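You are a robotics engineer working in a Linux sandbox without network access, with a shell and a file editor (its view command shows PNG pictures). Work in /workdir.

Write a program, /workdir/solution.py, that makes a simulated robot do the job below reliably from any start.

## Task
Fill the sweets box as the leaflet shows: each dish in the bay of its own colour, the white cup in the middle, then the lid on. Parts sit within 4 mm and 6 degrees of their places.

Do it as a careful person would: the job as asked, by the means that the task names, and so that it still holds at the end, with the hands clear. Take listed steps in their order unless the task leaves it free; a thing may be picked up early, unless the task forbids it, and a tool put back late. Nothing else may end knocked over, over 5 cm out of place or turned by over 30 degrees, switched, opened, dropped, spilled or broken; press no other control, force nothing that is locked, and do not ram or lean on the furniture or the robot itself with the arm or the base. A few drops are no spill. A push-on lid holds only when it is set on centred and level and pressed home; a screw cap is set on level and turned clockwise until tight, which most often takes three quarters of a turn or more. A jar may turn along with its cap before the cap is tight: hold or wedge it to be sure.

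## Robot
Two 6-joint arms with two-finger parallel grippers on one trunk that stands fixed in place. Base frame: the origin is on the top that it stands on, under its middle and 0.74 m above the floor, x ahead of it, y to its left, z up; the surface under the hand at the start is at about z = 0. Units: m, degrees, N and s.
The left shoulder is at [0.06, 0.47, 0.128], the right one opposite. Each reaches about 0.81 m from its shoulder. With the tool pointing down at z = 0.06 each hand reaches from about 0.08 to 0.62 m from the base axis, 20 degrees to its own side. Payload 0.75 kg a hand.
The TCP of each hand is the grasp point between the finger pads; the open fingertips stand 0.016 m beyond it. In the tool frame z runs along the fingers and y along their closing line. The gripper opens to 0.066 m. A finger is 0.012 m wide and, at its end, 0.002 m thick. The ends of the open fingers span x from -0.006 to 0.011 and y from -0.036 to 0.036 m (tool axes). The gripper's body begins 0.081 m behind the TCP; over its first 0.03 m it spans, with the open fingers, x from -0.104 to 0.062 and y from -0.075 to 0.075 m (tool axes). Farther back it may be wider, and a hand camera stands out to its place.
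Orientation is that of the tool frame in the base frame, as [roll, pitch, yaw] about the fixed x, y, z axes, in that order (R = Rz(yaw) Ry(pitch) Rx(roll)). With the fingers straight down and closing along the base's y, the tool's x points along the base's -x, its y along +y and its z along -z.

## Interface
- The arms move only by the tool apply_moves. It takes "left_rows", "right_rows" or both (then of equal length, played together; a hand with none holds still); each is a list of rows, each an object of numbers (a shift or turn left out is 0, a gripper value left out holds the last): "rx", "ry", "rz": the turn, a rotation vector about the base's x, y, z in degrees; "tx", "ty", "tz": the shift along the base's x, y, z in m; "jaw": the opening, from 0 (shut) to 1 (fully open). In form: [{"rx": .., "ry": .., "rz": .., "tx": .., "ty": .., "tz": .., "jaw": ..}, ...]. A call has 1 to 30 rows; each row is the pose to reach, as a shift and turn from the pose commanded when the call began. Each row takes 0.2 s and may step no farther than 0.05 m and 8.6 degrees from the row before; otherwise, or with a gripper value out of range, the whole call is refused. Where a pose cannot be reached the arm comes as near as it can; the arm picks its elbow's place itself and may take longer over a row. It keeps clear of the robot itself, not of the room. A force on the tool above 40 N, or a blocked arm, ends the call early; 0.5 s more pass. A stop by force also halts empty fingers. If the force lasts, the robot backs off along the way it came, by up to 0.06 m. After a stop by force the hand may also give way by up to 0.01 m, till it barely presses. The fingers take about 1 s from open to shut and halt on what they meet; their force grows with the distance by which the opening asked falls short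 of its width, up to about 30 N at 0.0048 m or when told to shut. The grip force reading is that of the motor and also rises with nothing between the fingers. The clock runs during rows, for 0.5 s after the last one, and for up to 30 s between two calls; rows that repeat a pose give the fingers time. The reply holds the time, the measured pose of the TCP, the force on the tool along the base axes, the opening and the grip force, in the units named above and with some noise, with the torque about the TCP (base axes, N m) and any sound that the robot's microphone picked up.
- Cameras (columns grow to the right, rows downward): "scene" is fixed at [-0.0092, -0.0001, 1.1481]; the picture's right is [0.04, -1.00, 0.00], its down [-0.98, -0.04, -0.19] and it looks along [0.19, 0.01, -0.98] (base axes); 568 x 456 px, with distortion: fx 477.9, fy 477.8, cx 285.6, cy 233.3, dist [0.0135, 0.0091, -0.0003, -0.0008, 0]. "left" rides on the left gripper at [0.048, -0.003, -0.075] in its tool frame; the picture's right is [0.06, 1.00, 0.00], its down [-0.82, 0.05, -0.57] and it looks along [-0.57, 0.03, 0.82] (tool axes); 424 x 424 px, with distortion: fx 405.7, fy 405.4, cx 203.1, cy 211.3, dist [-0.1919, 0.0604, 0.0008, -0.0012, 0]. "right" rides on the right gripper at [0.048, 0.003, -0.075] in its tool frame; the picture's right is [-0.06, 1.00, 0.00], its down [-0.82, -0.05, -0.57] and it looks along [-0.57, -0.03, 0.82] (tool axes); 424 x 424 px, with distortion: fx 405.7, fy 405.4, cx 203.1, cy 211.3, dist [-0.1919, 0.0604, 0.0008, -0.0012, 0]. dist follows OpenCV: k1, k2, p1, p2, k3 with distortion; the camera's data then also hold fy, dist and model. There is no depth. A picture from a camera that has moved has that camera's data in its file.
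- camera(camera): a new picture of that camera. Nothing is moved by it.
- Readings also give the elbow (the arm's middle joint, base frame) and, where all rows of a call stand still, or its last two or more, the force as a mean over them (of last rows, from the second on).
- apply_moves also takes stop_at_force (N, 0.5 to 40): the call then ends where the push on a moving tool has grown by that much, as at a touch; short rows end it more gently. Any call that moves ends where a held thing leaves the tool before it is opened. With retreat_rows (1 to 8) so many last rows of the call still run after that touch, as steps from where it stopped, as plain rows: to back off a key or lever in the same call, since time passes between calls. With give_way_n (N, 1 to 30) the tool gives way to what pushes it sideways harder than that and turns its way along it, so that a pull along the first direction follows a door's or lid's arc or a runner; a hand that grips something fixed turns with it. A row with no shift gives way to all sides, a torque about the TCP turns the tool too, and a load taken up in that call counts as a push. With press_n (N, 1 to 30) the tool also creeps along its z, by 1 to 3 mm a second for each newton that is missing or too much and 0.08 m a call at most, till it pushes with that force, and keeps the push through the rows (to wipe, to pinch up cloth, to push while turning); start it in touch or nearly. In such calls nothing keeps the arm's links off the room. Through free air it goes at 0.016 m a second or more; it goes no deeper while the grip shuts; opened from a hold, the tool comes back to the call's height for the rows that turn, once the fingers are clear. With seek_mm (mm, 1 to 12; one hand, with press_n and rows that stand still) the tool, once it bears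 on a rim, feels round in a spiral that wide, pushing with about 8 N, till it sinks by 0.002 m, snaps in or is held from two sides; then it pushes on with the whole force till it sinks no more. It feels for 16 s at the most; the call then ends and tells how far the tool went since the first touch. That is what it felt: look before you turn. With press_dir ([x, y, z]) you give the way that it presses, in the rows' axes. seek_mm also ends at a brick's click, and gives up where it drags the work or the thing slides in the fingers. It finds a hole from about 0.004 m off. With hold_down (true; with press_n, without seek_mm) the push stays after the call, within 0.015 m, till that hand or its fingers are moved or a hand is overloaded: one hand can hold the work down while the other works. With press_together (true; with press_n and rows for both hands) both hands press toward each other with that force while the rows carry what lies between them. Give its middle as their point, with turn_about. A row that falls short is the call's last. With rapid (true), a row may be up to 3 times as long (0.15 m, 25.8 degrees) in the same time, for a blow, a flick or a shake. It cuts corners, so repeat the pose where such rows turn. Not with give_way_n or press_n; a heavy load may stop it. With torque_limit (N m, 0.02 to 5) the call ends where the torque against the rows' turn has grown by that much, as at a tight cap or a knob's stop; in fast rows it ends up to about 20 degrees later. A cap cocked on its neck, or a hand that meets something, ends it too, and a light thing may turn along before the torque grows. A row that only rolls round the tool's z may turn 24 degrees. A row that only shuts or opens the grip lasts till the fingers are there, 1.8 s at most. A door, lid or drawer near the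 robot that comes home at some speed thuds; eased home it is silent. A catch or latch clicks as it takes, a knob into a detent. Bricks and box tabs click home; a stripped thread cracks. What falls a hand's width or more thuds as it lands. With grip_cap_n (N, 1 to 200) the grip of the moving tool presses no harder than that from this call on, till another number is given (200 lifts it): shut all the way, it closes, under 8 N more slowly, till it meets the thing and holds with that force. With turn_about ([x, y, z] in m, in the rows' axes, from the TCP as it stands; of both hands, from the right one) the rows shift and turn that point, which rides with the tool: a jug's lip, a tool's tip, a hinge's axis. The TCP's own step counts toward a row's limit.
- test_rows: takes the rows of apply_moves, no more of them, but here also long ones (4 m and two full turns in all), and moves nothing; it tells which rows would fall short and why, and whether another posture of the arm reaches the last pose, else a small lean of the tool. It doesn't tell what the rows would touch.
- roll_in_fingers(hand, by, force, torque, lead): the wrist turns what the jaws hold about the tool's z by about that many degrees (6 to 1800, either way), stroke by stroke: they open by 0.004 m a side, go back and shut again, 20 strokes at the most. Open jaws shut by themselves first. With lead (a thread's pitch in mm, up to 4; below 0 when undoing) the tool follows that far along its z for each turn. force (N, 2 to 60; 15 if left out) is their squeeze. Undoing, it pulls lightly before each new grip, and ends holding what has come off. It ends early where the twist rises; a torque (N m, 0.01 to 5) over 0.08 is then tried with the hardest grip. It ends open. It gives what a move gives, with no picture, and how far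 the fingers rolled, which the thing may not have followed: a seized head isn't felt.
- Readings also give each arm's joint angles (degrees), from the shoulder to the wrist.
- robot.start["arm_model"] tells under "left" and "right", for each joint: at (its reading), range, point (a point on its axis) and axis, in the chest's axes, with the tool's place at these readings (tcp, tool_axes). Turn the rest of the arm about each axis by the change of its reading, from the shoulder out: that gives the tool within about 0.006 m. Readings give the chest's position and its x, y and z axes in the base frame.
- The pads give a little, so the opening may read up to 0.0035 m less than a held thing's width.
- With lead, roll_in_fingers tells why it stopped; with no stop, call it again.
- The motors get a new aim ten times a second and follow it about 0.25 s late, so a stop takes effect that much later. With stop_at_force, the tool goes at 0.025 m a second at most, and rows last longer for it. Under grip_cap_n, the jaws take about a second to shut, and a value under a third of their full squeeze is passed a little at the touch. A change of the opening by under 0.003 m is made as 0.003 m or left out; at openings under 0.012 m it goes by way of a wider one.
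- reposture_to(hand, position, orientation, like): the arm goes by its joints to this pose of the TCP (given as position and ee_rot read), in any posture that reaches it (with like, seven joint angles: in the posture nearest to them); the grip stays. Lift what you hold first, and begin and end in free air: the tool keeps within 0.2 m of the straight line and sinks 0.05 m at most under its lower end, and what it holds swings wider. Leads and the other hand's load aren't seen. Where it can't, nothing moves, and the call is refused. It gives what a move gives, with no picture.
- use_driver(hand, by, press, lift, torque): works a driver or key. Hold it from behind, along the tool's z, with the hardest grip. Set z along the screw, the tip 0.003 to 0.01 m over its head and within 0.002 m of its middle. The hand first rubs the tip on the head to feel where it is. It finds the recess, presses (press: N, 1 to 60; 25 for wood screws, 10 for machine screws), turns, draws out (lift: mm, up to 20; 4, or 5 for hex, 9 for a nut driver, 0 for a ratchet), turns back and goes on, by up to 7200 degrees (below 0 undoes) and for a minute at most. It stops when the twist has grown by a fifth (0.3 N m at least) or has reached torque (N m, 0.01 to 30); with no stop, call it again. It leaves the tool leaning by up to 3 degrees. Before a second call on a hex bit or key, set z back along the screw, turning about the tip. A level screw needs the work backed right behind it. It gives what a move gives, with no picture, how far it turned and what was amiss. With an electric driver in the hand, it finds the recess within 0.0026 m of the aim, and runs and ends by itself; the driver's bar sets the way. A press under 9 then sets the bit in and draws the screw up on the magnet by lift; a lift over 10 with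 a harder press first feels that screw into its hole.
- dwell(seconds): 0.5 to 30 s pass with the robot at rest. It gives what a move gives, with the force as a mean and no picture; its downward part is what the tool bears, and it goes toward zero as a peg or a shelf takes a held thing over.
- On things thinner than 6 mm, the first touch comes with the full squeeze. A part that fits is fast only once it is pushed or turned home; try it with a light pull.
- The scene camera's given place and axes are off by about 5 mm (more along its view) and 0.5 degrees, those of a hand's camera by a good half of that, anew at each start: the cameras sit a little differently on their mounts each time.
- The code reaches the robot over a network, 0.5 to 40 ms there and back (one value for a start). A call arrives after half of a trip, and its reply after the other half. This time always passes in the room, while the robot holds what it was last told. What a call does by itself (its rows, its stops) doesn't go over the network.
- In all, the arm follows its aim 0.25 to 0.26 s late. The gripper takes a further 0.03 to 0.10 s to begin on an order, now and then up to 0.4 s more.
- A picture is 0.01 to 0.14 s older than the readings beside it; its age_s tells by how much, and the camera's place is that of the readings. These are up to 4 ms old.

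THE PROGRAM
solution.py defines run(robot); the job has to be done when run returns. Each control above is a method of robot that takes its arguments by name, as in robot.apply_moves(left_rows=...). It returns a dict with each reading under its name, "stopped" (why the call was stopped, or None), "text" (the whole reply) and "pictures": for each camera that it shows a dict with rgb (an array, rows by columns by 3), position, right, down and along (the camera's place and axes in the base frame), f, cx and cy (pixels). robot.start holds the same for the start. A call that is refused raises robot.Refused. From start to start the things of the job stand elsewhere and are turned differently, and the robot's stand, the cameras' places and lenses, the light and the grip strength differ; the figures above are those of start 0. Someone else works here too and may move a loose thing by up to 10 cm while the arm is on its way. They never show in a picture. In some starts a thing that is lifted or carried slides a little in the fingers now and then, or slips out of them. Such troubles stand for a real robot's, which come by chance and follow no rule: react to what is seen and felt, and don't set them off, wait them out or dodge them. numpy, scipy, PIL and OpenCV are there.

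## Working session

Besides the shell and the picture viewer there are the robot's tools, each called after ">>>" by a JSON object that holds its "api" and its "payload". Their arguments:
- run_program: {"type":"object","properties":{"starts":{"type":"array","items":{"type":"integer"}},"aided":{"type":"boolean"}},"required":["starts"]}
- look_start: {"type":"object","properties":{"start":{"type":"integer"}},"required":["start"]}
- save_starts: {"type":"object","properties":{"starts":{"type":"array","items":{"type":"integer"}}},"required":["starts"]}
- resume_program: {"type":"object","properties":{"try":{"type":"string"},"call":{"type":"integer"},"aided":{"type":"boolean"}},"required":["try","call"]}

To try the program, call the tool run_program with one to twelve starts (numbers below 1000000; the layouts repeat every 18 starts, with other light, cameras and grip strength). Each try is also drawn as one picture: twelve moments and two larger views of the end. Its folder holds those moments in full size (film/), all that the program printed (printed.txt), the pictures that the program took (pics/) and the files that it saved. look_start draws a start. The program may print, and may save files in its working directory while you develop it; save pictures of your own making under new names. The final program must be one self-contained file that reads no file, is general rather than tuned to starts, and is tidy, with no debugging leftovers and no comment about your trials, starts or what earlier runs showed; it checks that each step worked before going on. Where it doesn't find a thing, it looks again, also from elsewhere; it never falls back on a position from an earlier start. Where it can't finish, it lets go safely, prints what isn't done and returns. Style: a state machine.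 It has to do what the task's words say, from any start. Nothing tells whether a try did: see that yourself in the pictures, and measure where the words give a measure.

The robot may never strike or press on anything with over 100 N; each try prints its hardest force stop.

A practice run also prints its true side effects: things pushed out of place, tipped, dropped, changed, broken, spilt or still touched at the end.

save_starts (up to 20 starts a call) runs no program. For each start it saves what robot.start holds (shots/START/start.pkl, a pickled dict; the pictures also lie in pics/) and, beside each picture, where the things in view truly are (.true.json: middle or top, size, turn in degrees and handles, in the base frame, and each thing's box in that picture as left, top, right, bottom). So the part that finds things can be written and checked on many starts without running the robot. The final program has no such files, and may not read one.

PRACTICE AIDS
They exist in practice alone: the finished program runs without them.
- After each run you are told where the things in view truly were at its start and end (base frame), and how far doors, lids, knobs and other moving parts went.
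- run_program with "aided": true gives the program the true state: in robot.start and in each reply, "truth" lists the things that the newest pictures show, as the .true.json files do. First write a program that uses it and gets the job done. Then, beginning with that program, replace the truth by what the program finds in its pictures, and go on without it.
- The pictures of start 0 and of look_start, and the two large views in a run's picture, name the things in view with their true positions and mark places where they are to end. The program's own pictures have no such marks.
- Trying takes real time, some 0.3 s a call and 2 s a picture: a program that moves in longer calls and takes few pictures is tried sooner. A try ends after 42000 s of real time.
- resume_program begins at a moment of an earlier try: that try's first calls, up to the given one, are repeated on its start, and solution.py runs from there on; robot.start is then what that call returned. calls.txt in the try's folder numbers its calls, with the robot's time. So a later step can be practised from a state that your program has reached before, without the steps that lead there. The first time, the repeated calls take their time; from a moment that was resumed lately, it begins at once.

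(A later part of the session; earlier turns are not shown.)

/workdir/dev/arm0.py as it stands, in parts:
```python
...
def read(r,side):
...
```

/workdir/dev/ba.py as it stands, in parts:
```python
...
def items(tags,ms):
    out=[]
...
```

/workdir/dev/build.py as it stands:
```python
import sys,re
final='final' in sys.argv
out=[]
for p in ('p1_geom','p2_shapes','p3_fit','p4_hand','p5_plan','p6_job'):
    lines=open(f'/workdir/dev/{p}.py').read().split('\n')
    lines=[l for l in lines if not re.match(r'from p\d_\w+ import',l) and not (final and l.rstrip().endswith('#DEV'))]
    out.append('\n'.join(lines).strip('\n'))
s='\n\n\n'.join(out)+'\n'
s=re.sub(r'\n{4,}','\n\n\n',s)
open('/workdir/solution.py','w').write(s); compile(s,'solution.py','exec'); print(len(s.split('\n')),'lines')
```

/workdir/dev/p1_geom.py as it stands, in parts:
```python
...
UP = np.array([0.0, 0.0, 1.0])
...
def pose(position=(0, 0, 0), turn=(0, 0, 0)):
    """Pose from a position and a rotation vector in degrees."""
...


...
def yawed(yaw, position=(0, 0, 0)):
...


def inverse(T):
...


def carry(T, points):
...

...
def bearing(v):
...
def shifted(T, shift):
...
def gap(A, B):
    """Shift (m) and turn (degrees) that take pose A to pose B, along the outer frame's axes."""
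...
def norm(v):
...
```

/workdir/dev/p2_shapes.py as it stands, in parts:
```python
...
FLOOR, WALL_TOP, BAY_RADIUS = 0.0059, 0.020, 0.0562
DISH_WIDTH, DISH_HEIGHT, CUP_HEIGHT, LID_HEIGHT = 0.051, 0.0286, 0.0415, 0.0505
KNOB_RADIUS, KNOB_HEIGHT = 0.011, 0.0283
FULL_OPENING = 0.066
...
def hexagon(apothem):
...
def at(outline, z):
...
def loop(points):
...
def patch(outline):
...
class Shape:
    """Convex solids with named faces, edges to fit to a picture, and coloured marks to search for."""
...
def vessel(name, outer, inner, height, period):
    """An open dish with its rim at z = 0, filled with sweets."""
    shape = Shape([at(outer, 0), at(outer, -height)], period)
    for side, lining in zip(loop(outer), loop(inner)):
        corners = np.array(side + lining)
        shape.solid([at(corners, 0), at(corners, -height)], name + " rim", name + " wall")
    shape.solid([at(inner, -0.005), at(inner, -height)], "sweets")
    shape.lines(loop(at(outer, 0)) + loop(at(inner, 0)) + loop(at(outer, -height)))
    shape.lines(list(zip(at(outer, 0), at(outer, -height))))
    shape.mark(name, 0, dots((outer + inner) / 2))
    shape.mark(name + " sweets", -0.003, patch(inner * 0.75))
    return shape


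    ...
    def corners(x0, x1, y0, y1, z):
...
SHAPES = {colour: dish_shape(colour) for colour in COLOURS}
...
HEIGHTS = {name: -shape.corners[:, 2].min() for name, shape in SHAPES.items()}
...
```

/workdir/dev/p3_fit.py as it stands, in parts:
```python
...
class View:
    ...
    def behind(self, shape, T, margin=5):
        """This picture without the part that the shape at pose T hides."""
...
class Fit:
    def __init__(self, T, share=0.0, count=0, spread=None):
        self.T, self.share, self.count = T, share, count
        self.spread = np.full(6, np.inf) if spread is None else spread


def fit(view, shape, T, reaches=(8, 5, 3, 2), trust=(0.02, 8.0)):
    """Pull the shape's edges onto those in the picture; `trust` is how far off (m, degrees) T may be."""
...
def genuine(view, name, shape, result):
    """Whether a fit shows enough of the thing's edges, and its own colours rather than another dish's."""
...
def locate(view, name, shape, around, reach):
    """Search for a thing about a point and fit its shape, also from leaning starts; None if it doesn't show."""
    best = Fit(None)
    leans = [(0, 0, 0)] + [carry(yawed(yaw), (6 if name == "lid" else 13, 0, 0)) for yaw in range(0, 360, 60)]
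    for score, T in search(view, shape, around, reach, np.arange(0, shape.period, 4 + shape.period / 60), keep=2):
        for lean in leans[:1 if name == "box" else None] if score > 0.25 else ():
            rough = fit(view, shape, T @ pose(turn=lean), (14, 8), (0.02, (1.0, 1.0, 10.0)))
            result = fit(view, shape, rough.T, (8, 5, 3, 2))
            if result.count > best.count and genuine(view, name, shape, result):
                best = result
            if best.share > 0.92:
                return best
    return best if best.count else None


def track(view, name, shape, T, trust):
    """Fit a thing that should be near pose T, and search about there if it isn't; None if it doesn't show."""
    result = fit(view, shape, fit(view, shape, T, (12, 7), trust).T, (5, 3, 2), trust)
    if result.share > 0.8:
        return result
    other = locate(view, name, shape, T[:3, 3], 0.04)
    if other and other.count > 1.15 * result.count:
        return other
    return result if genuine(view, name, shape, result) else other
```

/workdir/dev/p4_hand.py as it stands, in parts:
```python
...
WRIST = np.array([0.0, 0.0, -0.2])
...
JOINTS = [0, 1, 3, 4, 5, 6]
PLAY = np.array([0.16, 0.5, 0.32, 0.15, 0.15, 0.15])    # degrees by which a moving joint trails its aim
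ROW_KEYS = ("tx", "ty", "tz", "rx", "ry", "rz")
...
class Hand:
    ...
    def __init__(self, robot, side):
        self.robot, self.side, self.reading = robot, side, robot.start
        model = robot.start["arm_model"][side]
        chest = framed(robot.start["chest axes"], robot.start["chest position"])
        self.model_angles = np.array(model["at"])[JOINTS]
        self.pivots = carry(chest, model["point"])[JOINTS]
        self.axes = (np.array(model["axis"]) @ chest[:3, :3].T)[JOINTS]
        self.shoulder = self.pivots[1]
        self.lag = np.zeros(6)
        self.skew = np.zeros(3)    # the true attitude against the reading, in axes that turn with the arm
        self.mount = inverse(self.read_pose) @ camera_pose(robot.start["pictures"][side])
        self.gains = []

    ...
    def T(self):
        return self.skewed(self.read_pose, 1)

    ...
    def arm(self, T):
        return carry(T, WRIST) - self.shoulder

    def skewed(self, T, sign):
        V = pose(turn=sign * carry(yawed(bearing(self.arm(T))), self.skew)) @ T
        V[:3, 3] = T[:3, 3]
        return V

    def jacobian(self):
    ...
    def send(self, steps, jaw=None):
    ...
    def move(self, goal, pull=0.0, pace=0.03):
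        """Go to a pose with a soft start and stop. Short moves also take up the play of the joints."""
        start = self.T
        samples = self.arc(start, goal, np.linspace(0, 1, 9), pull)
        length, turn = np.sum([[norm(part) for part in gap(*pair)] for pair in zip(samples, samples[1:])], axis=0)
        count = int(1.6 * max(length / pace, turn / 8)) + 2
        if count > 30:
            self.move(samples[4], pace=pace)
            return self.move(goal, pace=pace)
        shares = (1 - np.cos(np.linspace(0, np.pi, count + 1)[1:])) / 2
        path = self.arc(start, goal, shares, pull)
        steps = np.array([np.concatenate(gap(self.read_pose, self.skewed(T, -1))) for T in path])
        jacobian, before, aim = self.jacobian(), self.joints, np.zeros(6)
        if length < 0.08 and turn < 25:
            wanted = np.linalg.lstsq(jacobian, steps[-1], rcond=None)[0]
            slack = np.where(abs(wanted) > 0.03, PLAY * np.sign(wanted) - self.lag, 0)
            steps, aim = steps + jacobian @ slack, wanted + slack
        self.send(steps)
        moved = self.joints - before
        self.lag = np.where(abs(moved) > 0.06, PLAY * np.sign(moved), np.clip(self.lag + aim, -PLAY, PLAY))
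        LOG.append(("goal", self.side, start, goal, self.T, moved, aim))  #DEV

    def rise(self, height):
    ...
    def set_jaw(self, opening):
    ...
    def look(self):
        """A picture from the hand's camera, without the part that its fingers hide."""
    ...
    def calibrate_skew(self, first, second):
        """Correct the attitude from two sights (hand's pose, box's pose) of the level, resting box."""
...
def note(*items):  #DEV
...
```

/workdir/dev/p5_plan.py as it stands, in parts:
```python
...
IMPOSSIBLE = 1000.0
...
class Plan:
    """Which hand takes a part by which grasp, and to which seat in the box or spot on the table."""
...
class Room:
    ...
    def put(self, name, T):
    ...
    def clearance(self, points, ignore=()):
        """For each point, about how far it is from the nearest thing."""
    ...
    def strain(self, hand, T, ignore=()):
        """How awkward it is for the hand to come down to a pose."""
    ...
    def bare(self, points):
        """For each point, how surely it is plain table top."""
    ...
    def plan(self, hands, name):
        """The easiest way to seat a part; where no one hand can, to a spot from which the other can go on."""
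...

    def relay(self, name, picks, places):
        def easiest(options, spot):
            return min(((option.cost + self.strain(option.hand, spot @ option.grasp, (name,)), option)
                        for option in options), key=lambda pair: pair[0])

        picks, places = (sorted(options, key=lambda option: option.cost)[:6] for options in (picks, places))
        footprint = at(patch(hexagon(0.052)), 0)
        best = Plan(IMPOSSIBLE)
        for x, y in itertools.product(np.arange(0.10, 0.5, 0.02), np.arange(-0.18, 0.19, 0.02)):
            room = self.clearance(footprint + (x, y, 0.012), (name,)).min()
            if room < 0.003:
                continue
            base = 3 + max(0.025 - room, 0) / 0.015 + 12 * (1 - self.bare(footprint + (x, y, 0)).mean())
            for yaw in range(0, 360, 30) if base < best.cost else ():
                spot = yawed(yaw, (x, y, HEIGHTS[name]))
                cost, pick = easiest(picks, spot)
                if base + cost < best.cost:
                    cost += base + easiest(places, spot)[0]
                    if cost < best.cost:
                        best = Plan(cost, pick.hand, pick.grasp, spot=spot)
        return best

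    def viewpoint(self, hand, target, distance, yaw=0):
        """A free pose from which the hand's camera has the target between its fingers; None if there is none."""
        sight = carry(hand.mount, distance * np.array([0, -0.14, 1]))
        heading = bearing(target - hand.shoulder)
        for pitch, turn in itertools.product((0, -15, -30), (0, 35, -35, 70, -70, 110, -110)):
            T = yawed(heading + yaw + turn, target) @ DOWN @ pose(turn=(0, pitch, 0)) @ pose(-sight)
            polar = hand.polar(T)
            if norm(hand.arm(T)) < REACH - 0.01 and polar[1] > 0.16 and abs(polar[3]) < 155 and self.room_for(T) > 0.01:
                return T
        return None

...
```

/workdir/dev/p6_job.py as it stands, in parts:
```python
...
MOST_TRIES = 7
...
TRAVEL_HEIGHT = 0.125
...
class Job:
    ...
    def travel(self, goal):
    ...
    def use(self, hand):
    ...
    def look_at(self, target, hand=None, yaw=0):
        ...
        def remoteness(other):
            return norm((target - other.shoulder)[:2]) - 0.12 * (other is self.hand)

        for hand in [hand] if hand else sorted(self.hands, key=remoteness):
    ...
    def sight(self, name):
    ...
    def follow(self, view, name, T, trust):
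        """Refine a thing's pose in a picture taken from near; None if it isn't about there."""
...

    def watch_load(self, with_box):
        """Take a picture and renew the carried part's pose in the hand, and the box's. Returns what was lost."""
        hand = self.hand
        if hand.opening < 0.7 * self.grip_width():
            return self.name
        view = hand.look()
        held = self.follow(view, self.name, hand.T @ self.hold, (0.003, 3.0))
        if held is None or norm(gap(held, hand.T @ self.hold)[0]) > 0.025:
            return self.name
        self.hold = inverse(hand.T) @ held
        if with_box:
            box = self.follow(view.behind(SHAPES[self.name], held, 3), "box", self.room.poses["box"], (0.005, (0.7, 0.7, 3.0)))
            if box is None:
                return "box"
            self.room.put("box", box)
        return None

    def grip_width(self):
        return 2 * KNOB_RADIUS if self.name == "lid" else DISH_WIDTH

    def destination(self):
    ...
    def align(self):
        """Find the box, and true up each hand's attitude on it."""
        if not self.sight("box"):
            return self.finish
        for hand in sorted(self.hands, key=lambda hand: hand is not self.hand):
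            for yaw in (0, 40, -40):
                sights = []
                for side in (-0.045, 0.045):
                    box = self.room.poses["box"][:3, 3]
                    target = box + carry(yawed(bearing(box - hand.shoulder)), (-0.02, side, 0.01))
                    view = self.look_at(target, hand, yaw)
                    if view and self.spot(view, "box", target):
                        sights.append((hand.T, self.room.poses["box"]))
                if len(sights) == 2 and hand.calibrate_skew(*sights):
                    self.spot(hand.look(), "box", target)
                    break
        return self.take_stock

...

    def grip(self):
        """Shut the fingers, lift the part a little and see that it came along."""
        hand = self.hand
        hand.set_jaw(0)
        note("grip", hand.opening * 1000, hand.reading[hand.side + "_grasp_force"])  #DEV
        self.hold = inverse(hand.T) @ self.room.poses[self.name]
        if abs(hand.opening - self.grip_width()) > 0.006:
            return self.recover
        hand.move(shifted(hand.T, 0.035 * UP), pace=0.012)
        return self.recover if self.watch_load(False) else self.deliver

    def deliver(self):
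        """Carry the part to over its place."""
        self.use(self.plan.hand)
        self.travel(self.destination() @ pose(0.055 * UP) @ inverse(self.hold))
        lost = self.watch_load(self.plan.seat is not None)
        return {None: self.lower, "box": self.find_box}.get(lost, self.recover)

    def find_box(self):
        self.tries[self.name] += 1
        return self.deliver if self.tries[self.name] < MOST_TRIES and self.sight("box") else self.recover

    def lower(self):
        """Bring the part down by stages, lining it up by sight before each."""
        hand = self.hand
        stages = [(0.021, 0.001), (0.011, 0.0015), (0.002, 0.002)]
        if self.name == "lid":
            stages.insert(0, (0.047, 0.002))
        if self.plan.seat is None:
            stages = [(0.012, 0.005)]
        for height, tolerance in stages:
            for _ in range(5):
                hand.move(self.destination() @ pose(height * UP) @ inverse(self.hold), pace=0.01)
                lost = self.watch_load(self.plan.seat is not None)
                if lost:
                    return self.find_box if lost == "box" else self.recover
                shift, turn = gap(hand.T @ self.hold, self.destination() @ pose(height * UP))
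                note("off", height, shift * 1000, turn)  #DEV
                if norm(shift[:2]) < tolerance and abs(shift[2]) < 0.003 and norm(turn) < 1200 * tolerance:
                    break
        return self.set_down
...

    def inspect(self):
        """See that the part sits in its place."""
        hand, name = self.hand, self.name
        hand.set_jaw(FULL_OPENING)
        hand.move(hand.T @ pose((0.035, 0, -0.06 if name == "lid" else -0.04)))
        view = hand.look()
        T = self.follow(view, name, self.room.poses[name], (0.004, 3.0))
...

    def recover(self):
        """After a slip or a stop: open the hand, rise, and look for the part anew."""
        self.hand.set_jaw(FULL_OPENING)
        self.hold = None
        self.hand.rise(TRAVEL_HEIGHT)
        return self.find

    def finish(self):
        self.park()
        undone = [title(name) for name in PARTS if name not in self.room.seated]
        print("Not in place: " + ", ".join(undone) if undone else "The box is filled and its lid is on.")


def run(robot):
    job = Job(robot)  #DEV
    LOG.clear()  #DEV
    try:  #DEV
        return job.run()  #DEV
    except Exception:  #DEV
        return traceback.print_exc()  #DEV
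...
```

```bash
cd /workdir/dev
python - <<'E'
def sub(f,a,b,n=1):
    s=open(f).read(); assert s.count(a)>=1,(f,a); open(f,'w').write(s.replace(a,b) if n==0 else s.replace(a,b,n))
f='p2_shapes.py'
sub(f,"0.051, 0.0286, 0.0415, 0.0505","0.051, 0.030, 0.043, 0.0505")
sub(f,"""    shape = Shape([at(outer, 0), at(outer, -height)], period)
""","""    shape = Shape([at(outer, 0), at(outer, -height)], period)
    foot = 0.0014 - height
""")
sub(f,"at(corners, -height)]","at(corners, foot)]"); sub(f,"at(inner, -height)","at(inner, foot)"); sub(f,"loop(at(outer, -height))","loop(at(outer, foot))"); sub(f,"zip(at(outer, 0), at(outer, -height))","zip(at(outer, 0), at(outer, foot))")
f='p3_fit.py'
s=open(f).read(); s=s[:s.index('def track(')]+'''def track(view, name, shape, T, trust):
    """Fit a thing that should be near pose T, trying round about if it isn't; None if it doesn't show."""
    best = Fit(T)
    for shift in np.vstack([np.zeros(3), at(hexagon(0.005), 0), at(hexagon(0.011), 0) @ yawed(30)[:3, :3]]):
        result = fit(view, shape, fit(view, shape, shifted(T, shift), (12, 7), trust).T, (5, 3, 2), trust)
        if result.merit > best.merit:
            best = result
        if best.share > 0.8 and best.count >= 45:
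            return best
    other = locate(view, name, shape, T[:3, 3], 0.04)
    if other and other.merit > 1.15 * best.merit:
        return other
    return best if genuine(view, name, shape, best) else other
'''
s=s.replace("""        self.T, self.share, self.count = T, share, count
""","""        self.T, self.share, self.count, self.merit = T, share, count, share * count
""").replace("result.count > best.count and","result.merit > best.merit and")
open(f,'w').write(s)
f='p4_hand.py'
sub(f,"[0.16, 0.5, 0.32, 0.15, 0.15, 0.15]","[0.15, 0.8, 0.05, 0.12, 0.2, 0.15]")
sub(f,"""        self.mount = inverse""","""        self.offset = np.zeros(3)  # the true position against the reading
        self.mount = inverse""")
sub(f,"""        return self.skewed(self.read_pose, 1)""","""        return self.corrected(self.read_pose, 1)""")
sub(f,"""        return carry(T, WRIST) - self.shoulder

    def skewed(self, T, sign):
        V = pose(turn=sign * carry(yawed(bearing(self.arm(T))), self.skew)) @ T
        V[:3, 3] = T[:3, 3]
        return V
""","""        \"\"\"From the shoulder to the wrist, with the tool at pose T.\"\"\"
        return carry(self.corrected(T, -1), WRIST) - self.shoulder

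    def corrected(self, T, sign):
        \"\"\"From a pose as read to the true one (sign 1), or back (sign -1).\"\"\"
        heading = bearing(carry(T, WRIST) - self.shoulder)
        V = pose(turn=sign * carry(yawed(heading), self.skew)) @ T
        V[:3, 3] = T[:3, 3] + sign * self.offset
        return V
""")
sub(f,"self.skewed(T, -1)","self.corrected(T, -1)")
sub(f,"""            slack = np.where(abs(wanted) > 0.03, PLAY * np.sign(wanted) - self.lag, 0)
            steps, aim = steps + jacobian @ slack, wanted + slack
""","""            if abs(wanted[1]) < 0.7 and wanted[1] * self.lag[1] <= 0.1:
                # The shoulder has the most play: rather lean a little than turn it back.
                weights = np.array([2000] * 3 + [1] * 3)
                wanted = np.linalg.lstsq(jacobian * (1, 0, 1, 1, 1, 1) * weights[:, None], steps[-1] * weights, rcond=None)[0]
                steps = np.outer(shares, jacobian @ wanted)
            slack = np.where(abs(wanted) > 0.03, PLAY * np.sign(wanted) - self.lag, 0)
            steps, aim = steps + jacobian @ slack, wanted + slack
""")
sub(f,"abs(moved) > 0.06","abs(moved) > 0.15 + PLAY / 5")
f='p5_plan.py'
s=open(f).read(); a=s.index("    def relay("); b=s.index("    def viewpoint(")
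s=s[:a]+'''    def relay(self, name, picks, places):
        """The easiest way to a free spot on the table from which one of the later `places` can go on."""
        def easiest(options, spot):
            return min(((option.cost + self.strain(option.hand, spot @ option.grasp, (name,)), option)
                        for option in options), key=lambda pair: pair[0])

        picks, places = (sorted(options, key=lambda option: option.cost)[:6] for options in (picks, places))
        footprint = at(patch(hexagon(norm(SHAPES[name].corners[:, :2]).max())), 0)
        best = Plan(IMPOSSIBLE)
        for x, y in itertools.product(np.arange(0.10, 0.5, 0.02), np.arange(-0.4, 0.4, 0.02)):
            room = self.clearance(footprint + (x, y, 0.012), (name,)).min()
            if room < 0.003:
                continue
            base = 3 + max(0.025 - room, 0) / 0.015 + 12 * (1 - self.bare(footprint + (x, y, 0)).mean())
            for yaw in range(0, 360, 30) if base < best.cost else ():
                spot = yawed(yaw, (x, y, HEIGHTS[name]))
                cost, pick = easiest(picks, spot)
                if base + cost < best.cost:
                    cost += base + easiest(places, spot)[0]
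                    if cost < best.cost:
                        best = Plan(cost, pick.hand, pick.grasp, spot=spot)
        return best

'''+s[b:]
open(f,'w').write(s)
f='p6_job.py'
sub(f,"""            return norm((target - other.shoulder)[:2]) - 0.12 * (other is self.hand)
""","""            laden = self.hold is not None and other is self.plan.hand
            return norm((target - other.shoulder)[:2]) - 0.12 * (other is self.hand) + laden
""")
s=open(f).read(); a=s.index("    def watch_load("); b=s.index("    def grip_width(")
s=s[:a]+'''    def watch_load(self, with_box):
        """Renew the carried part's pose in the hand, and the box's. Returns a state if one of them is amiss."""
        hand = self.hand
        view = hand.look()
        held = self.follow(view, self.name, hand.T @ self.hold, (0.003, 3.0)) if self.gripping() else None
        if held is None or norm(gap(held, hand.T @ self.hold)[0]) > 0.025:
            return self.recover
        self.hold = inverse(hand.T) @ held
        if with_box:
            rest = view.behind(SHAPES[self.name], held, 3)
            box = self.follow(rest, "box", self.room.poses["box"], (0.005, (0.7, 0.7, 3.0)))
            if box is None:
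                return self.find_box
            self.room.put("box", box)
        return None

    def gripping(self):
        return 0.6 * self.grip_width() < self.plan.hand.opening < self.grip_width() + 0.006

'''+s[b:]
s=s.replace('''        for hand in sorted(self.hands, key=lambda hand: hand is not self.hand):
            for yaw in (0, 40, -40):''','''        seen = {}
        for hand in sorted(self.hands, key=lambda hand: hand is not self.hand):
            for yaw in (0, 40, -40):''').replace('''                if len(sights) == 2 and hand.calibrate_skew(*sights):
                    self.spot(hand.look(), "box", target)
                    break
''','''                if len(sights) == 2 and hand.calibrate_skew(*sights) and self.spot(hand.look(), "box", target):
                    seen[hand] = self.room.poses["box"][:3, 3]
                    break
        for hand, place in seen.items():
            offset = np.mean(list(seen.values()), axis=0) * (1, 1, 0) - place
            hand.offset = offset if norm(offset) < 0.02 else offset * UP
            note("offset", hand.side, offset * 1000)  #DEV
        self.room.put("box", shifted(self.room.poses["box"], self.hand.offset))
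''')
a=s.index("    def grip(self)"); b=s.index("    def inspect(")
s=s[:a]+'''    def grip(self):
        """Shut the fingers, lift the part a little and see that it came along."""
        hand = self.hand
        hand.set_jaw(0)
        note("grip", hand.opening * 1000, hand.reading[hand.side + "_grasp_force"])  #DEV
        if not self.gripping():
            return self.recover
        self.hold = inverse(hand.T) @ self.room.poses[self.name]
        hand.move(shifted(hand.T, 0.035 * UP), pace=0.012)
        return self.watch_load(False) or self.deliver

    def deliver(self):
        """Carry the part to over its place."""
        self.use(self.plan.hand)
        self.travel(self.destination() @ pose(0.05 * UP) @ inverse(self.hold))
        return self.watch_load(self.plan.seat is not None) or self.lower

    def find_box(self):
        self.tries[self.name] += 1
        return self.deliver if self.tries[self.name] < MOST_TRIES and self.sight("box") else self.recover

    def lower(self):
        """Bring the part down by stages, lining it up by sight before each."""
        hand = self.hand
        stages = [(0.021, 0.0012), (0.009, 0.0015), (0.001, 0.003)]
        if self.name == "lid":
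            stages.insert(0, (0.047, 0.002))
        if self.plan.seat is None:
            stages = [(0.014, 0.005)]
        for height, tolerance in stages:
            for _ in range(4):
                hand.move(self.destination() @ pose(height * UP) @ inverse(self.hold), pace=0.008)
                trouble = self.watch_load(self.plan.seat is not None)
                if trouble:
                    return trouble
                shift, turn = gap(hand.T @ self.hold, self.destination() @ pose(height * UP))
                note("off", height * 1000, shift * 1000, turn)  #DEV
                if norm(shift[:2]) < tolerance and shift[2] > -0.004 and abs(turn[2]) < 800 * tolerance:
                    break
        return self.set_down

    def set_down(self):
        """Go down in small steps till the part stands, let go and back off."""
        hand, stalls = self.hand, 0
        while stalls < 2 and (hand.T @ self.hold)[2, 3] > self.destination()[2, 3] - 0.01:
            before = hand.T
            hand.move(shifted(before, -0.003 * UP))
            note("down", gap(before, hand.T)[0] * 1000, np.array(hand.reading[hand.side + "_wrist_force"]))  #DEV
            stalls = stalls + 1 if hand.T[2, 3] > before[2, 3] - 0.001 else 0
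        self.room.put(self.name, hand.T @ self.hold)
        hand.set_jaw(self.grip_width() + 0.011)
        self.hold = None
        hand.move(shifted(hand.T, 0.03 * UP), pace=0.012)
        return self.find if self.plan.seat is None else self.inspect

'''+s[b:]
a=s.index("    def recover("); b=s.index("    def finish(")
s=s[:a]+'''    def recover(self):
        """After a slip or a stop: put down what is still held, or else open the hand and look for the part anew."""
        self.use(self.plan.hand)
        self.hand.send(np.zeros((1, 6)))
        if self.hold is not None and self.gripping():
            return self.put_aside
        self.hold = None
        self.hand.set_jaw(FULL_OPENING)
        self.hand.rise(TRAVEL_HEIGHT)
        return self.find

    def put_aside(self):
        """Set the held part down on a free spot of the table."""
        held = [Plan(0, self.hand, inverse(self.hold))]
        self.plan = self.room.relay(self.name, held, held)
        self.travel(self.destination() @ pose(0.025 * UP) @ inverse(self.hold))
        return self.set_down

'''+s[b:]
open(f,'w').write(s)
E
python build.py
```

```text
1290 lines
```

>>> {"api": "run_program", "payload": {"starts": [0]}}

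```text
start 0: the program ran to its end; ended at 796 s after 594 calls; force stops 0; side effects: none; picture: runs/008_start0/film.png
truly, at the start (base frame, m): lacquer sweets box middle [0.323, -0.035, 0.01], turned -88.0 degrees; candied coconut dish middle [0.125, 0.288, 0.015], turned -54.0 degrees; candied ginger dish middle [0.121, 0.142, 0.015], turned -93.0 degrees; candied kumquat dish middle [0.405, 0.188, 0.025], turned 90.0 degrees; candied lotus seed dish middle [0.284, 0.409, 0.02], turned -20.0 degrees; candied tamarind dish middle [0.427, 0.322, 0.025], turned 68.0 degrees; candied winter melon dish middle [0.266, 0.219, 0.025], turned -158.0 degrees; melon seed cup middle [0.408, -0.207, 0.032], turned 98.0 degrees; sweets box lid middle [0.31, -0.415, 0.05], turned -176.0 degrees; sweet dish board middle [0.325, 0.25, 0.005], turned -90.0 degrees; sweets box leaflet middle [0.615, 0.011, 0.133], turned -91.0 degrees; sweets lid board middle [0.302, -0.325, 0.005], turned -82.0 degrees
truly, at the end (base frame, m): lacquer sweets box middle [0.322, -0.036, 0.01], turned -88.0 degrees; candied coconut dish middle [0.379, -0.034, 0.021], turned -88.0 degrees; candied ginger dish middle [0.349, 0.014, 0.021], turned -28.0 degrees; candied kumquat dish middle [0.293, 0.011, 0.021], turned 32.0 degrees; candied lotus seed dish middle [0.266, -0.037, 0.021], turned 92.0 degrees; candied tamarind dish middle [0.297, -0.087, 0.021], turned 152.0 degrees; candied winter melon dish middle [0.353, -0.083, 0.021], turned -148.0 degrees; melon seed cup middle [0.323, -0.036, 0.028], turned 93.0 degrees; sweets box lid middle [0.31, -0.415, 0.05], turned -176.0 degrees; sweets lid board middle [0.302, -0.325, 0.005], turned -82.0 degrees; sweet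 dish board middle [0.325, 0.25, 0.005], turned -90.0 degrees
Not in place: the lid
tries [1, 1, 4, 3, 2, 2, 1, 7] t 796.2
```

```bash
cd /workdir; ls; ls runs dev; wc -l dev/p*.py; cat dev/build.py
```

```text
dev
pics
runs
shots
solution.py
start0
dev:
__pycache__
arm0.py
ba.py
ba2.py
boot.pkl
boot.py
build.py
data.py
old_p2_shapes.py
p1_geom.py
p2_shapes.py
p3_fit.py
p4_hand.py
p5_plan.py
p6_job.py
plot.py
show.py
t1.py
t10.py
t11.py
t12.py
t13.py
t14.py
t15.py
t16.py
t17.py
t2.py
t3.py
t4.py
t5.py
t6.py
t7.py
t8.py
t9.py
viz.py

runs:
002_start15
003_start0
004_start0
005_start1
005_start2
005_start3
005_start4
006_start0
007_start0
007_start1
008_start0
   75 dev/p1_geom.py
  201 dev/p2_shapes.py
  305 dev/p3_fit.py
  174 dev/p4_hand.py
  156 dev/p5_plan.py
  376 dev/p6_job.py
   12 dev/plot.py
 1299 total
import sys,re
final='final' in sys.argv
out=[]
for p in ('p1_geom','p2_shapes','p3_fit','p4_hand','p5_plan','p6_job'):
    lines=open(f'/workdir/dev/{p}.py').read().split('\n')
    lines=[l for l in lines if not re.match(r'from p\d_\w+ import',l) and not (final and l.rstrip().endswith('#DEV'))]
    out.append('\n'.join(lines).strip('\n'))
s='\n\n\n'.join(out)+'\n'
s=re.sub(r'\n{4,}','\n\n\n',s)
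open('/workdir/solution.py','w').write(s); compile(s,'solution.py','exec'); print(len(s.split('\n')),'lines')
```

```bash
cd /workdir; cat dev/p1_geom.py dev/p2_shapes.py
```

```text
import copy
import itertools

import cv2
import numpy as np
from scipy.spatial import ConvexHull
from scipy.spatial.transform import Rotation

cv2.setNumThreads(1)
UP = np.array([0.0, 0.0, 1.0])


# ---------------------------------------------------------------- poses (4 x 4 matrices)

def pose(position=(0, 0, 0), turn=(0, 0, 0)):
    """Pose from a position and a rotation vector in degrees."""
    T = np.eye(4)
    T[:3, :3] = Rotation.from_rotvec(np.array(turn, float), degrees=True).as_matrix()
    T[:3, 3] = position
    return T


def framed(axes, position):
    """Pose from its x, y and z axes and a position."""
    return pose(position, Rotation.from_matrix(np.transpose(axes)).as_rotvec(degrees=True))


def yawed(yaw, position=(0, 0, 0)):
    return pose(position, (0, 0, yaw))


def inverse(T):
    V = np.eye(4)
    V[:3, :3] = T[:3, :3].T
    V[:3, 3] = -T[:3, :3].T @ T[:3, 3]
    return V


def carry(T, points):
    return np.asarray(points) @ T[:3, :3].T + T[:3, 3]


def turn_of(T):
    return Rotation.from_matrix(T[:3, :3]).as_rotvec(degrees=True)


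def yaw_of(T):
    return bearing(T[:3, 0])


def bearing(v):
    return np.degrees(np.arctan2(v[1], v[0]))


def tilt_of(T):
    return np.degrees(np.arccos(np.clip(abs(T[2, 2]), 0, 1)))


def shifted(T, shift):
    V = T.copy()
    V[:3, 3] += shift
    return V


def gap(A, B):
    """Shift (m) and turn (degrees) that take pose A to pose B, along the outer frame's axes."""
    return B[:3, 3] - A[:3, 3], turn_of(B @ inverse(A))


def wrap(angle, period=360.0):
    return (angle + period / 2) % period - period / 2


def norm(v):
    return np.linalg.norm(v, axis=-1)
from p1_geom import *  #DEV

# ---------------------------------------------------------------- shapes of the things

COLOURS = ("red", "blue", "green", "purple", "yellow", "pink")    # the leaflet's order, round the box
PARTS = COLOURS + ("white", "lid")
FLOOR, WALL_TOP, BAY_RADIUS = 0.0059, 0.020, 0.0562
DISH_WIDTH, DISH_HEIGHT, CUP_HEIGHT, LID_HEIGHT = 0.051, 0.030, 0.043, 0.0505
KNOB_RADIUS, KNOB_HEIGHT = 0.011, 0.0283
FULL_OPENING = 0.066
FINGERTIP = np.array([0.0026, 0.0, 0.016])    # the middle between the fingers' ends, in the tool frame
TAN30 = np.tan(np.radians(30))


def hexagon(apothem):
    angles = np.radians(np.arange(6) * 60 - 30)
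    return apothem / np.cos(np.radians(30)) * np.c_[np.cos(angles), np.sin(angles)]


def wedge(inner, outer, margin):
    """A sixth of a hexagonal ring along +x, its slanted sides drawn in by the margin."""
    a, b = (r * TAN30 - margin / np.cos(np.radians(30)) for r in (inner, outer))
    return np.array([[inner, -a], [outer, -b], [outer, b], [inner, a]])


def at(outline, z):
    return np.c_[outline, np.full(len(outline), z)]


def loop(points):
    return [(a, b) for a, b in zip(points, np.roll(points, -1, axis=0))]


def dots(outline, spacing=0.002):
    return np.vstack([np.linspace(a, b, int(norm(b - a) / spacing) + 1, endpoint=False) for a, b in loop(outline)])


def patch(outline):
    middle = outline.mean(0)
    return np.vstack([dots(middle + (outline - middle) * size, 0.004) for size in (1.0, 0.7, 0.4)])


class Shape:
    """Convex solids with named faces, edges to fit to a picture, and coloured marks to search for."""
    FACETS = 14

    def __init__(self, corners, period=360):
        self.corners, self.period = np.vstack(corners), period
        self.hull = ConvexHull(self.corners).equations
        self.planes = np.zeros((0, self.FACETS, 4))
        self.faces = np.zeros((0, self.FACETS), object)
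        self.edges = np.zeros((0, 2, 3))
        self.marks = []

    def solid(self, points, top, side=None):
        hull = ConvexHull(np.vstack(points)).equations
        hull = hull[np.unique(np.round(hull, 5) + 0.0, axis=0, return_index=True)[1]]
        hull = hull[np.arange(self.FACETS) % len(hull)]
        names = np.array([top if plane[2] > 0.99 else side or top for plane in hull], object)
        self.planes = np.concatenate([self.planes, hull[None]])
        self.faces = np.concatenate([self.faces, names[None]])

    def lines(self, edges):
        self.edges = np.concatenate([self.edges, np.array(edges)])

    def mark(self, colour, z, points):
        self.marks.append((colour, at(points, z)))

    def plus(self, other, T):
        """This shape together with another one at pose T."""
        both = copy.copy(self)
        both.planes = np.concatenate([self.planes, other.planes @ inverse(T)])
        both.faces = np.concatenate([self.faces, other.faces])
        both.edges = np.concatenate([self.edges, carry(T, other.edges)])
        both.marks = self.marks + [(colour, carry(T, points)) for colour, points in other.marks]
        return both

    def cast(self, origin, rays):
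        """For each ray: how far along it the first face lies, and that face's name."""
        normals = self.planes[..., :3].astype(np.float32)
        slope = np.einsum("sfk,nk->sfn", normals, rays.astype(np.float32))
        height = (normals @ origin + self.planes[..., 3]).astype(np.float32)
        with np.errstate(divide="ignore", invalid="ignore"):
            reach = -height[..., None] / slope
        entry = np.where(slope < 0, reach, -np.inf)
        first, last = entry.max(1), np.where(slope >= 0, reach, np.inf).min(1)
        first[(first > last) | (first <= 0)] = np.inf
        solid, index = first.argmin(0), np.arange(len(rays))
        names = self.faces[solid, entry[solid, :, index].argmax(1)]
        depth = first[solid, index]
        names[np.isinf(depth)] = "around"
        return depth, names


def vessel(name, outer, inner, height, period):
    """An open dish with its rim at z = 0, filled with sweets."""
    shape = Shape([at(outer, 0), at(outer, -height)], period)
    foot = 0.0014 - height
    for side, lining in zip(loop(outer), loop(inner)):
        corners = np.array(side + lining)
        shape.solid([at(corners, 0), at(corners, foot)], name + " rim", name + " wall")
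    shape.solid([at(inner, -0.005), at(inner, foot)], "sweets")
    shape.lines(loop(at(outer, 0)) + loop(at(inner, 0)) + loop(at(outer, foot)))
    shape.lines(list(zip(at(outer, 0), at(outer, foot))))
    shape.mark(name, 0, dots((outer + inner) / 2))
    shape.mark(name + " sweets", -0.003, patch(inner * 0.75))
    return shape


def dish_shape(name):
    """A trapezoid with its long side toward +x."""
    near, far = BAY_RADIUS - DISH_WIDTH / 2, BAY_RADIUS + DISH_WIDTH / 2
    outer, inner = (wedge(near + rim, far - rim, 0.0026 + rim) - (BAY_RADIUS, 0) for rim in (0, 0.0033))
    return vessel(name, outer, inner, DISH_HEIGHT, 360)


def box_shape(filled=()):
    """The box on the table, its red bay toward +x. The pads of filled bays are not searched for."""
    base, ring, wall = hexagon(0.0945), hexagon(0.0282), hexagon(0.08475)
    shape = Shape([at(base, 0), at(wall, WALL_TOP)])
    shape.solid([at(base, 0), at(base, FLOOR)], "lacquer")
    shape.lines(loop(at(base, 0)) + loop(at(base, FLOOR)))

    def pad(name, outline, T):
        face = carry(T, at(outline, FLOOR + 0.0002))
        shape.solid([face, at(face[:, :2], 0.001)], name + " pad")
        shape.lines(loop(face))
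        if name not in filled:
            shape.mark(name, FLOOR, patch(face[:, :2]))

    def ridge(name, a, b, half, shoulder, top, T):
        across = np.array([[0, -1], [1, 0]]) @ (b - a) / norm(b - a) * half
        foot = np.array([a - across, b - across, b + across, a + across])
        crest = at(np.array([a, b]), top)
        shape.solid([carry(T, p) for p in (at(foot, FLOOR), at(foot, shoulder), crest)], name)
        shape.lines(carry(T, [crest, at(foot[:2], shoulder), at(foot[2:], shoulder)]))

    pad("white", hexagon(0.0232), np.eye(4))
    for k, colour in enumerate(COLOURS):
        T = yawed(60 * k)
        pad(colour, wedge(0.0326, 0.080, 0.00443), T)
        ridge("divider", ring[0], ring[1], 0.0021, 0.0136, 0.017, T)
        ridge("divider", ring[0], wall[0], 0.0021, 0.0136, 0.017, T)
        ridge("lacquer", wall[0], wall[1], 0.00145, 0.0183, WALL_TOP, T)
    return shape


def lid_shape():
    """The clear lid with the top of its plate at z = 0: only its band and knob are solid to the eye."""
    outer, inner = hexagon(0.0912), hexagon(0.0865)
    angles = np.radians(np.arange(12) * 30)
    knob = KNOB_RADIUS * np.c_[np.cos(angles), np.sin(angles)]
    face = 0.827 * knob
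    shape = Shape([at(outer, 0), at(outer, -LID_HEIGHT), at(hexagon(KNOB_RADIUS), KNOB_HEIGHT)], 60)
    for side, lining in zip(loop(outer), loop(inner)):
        corners = np.array(side + lining)
        shape.solid([at(corners, 0), at(corners, -0.0005)], "gold band")
    shape.solid([at(knob, KNOB_HEIGHT - 0.0024), at(knob, 0.008)], "knob")
    shape.solid([at(face, KNOB_HEIGHT), at(face, 0)], "gold disc", "knob")
    shape.lines(loop(at(outer, 0)) + loop(at(inner, 0)) + loop(at(outer, -0.0005)) + loop(at(face, KNOB_HEIGHT)))
    shape.mark("gold", 0, dots((outer + inner) / 2))
    shape.mark("gold", 0.7 * KNOB_HEIGHT, patch(0.8 * face))
    shape.mark("clear", 0, dots(hexagon(0.079)))
    return shape


def leaflet_shape():
    """The leaflet's stand; the origin is in the middle of its front foot, x points to its back."""
    half = 0.21
    shape = Shape([[(x, y, z) for y in (-half, half) for x, z in ((0, 0), (0.193, 0), (0.0965, 0.265))]])
    across = np.linspace(-half, half, 60)
    shape.mark("paper", 0.008, np.c_[np.full(60, 0.003), across])
    shape.mark("ground", 0, np.c_[np.full(60, -0.012), across])
    for side in (-1, 1):
        shape.mark("paper", 0.008, np.array([[0.003, side * (half - k * 0.004)] for k in range(1, 6)]))
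        shape.mark("ground", 0.008, np.array([[0.003, side * (half + k * 0.004)] for k in range(1, 6)]))
    return shape


def finger(opening, side):
    """The corners of a finger's end and of its root, in the tool frame."""
    def corners(x0, x1, y0, y1, z):
        return np.array([[x, side * (opening / 2 + y), z] for x, y in ((x0, y0), (x1, y0), (x1, y1), (x0, y1))])
    return corners(-0.0023, 0.0076, 0, 0.002, FINGERTIP[2]), corners(-0.0281, 0.0215, 0.0071, 0.0336, -0.055)


def fingers_shape(opening):
    pair = [finger(opening, side) for side in (1, -1)]
    shape = Shape(pair[0] + pair[1])
    for tip, root in pair:
        shape.solid([tip, root], "dark finger")
        shape.lines([tip[:2], (tip[0], root[0]), (tip[2], root[2])])
    return shape


SHAPES = {colour: dish_shape(colour) for colour in COLOURS}
SHAPES.update(white=vessel("white", hexagon(DISH_WIDTH / 2), hexagon(0.022), CUP_HEIGHT, 60),
              lid=lid_shape(), box=box_shape(), leaflet=leaflet_shape())
HEIGHTS = {name: -shape.corners[:, 2].min() for name, shape in SHAPES.items()}
SEATS = {colour: yawed(60 * k) @ pose((BAY_RADIUS, 0, FLOOR + DISH_HEIGHT)) for k, colour in enumerate(COLOURS)}
SEATS.update(white=pose((0, 0, FLOOR + CUP_HEIGHT)), lid=pose((0, 0, FLOOR + LID_HEIGHT)))
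```

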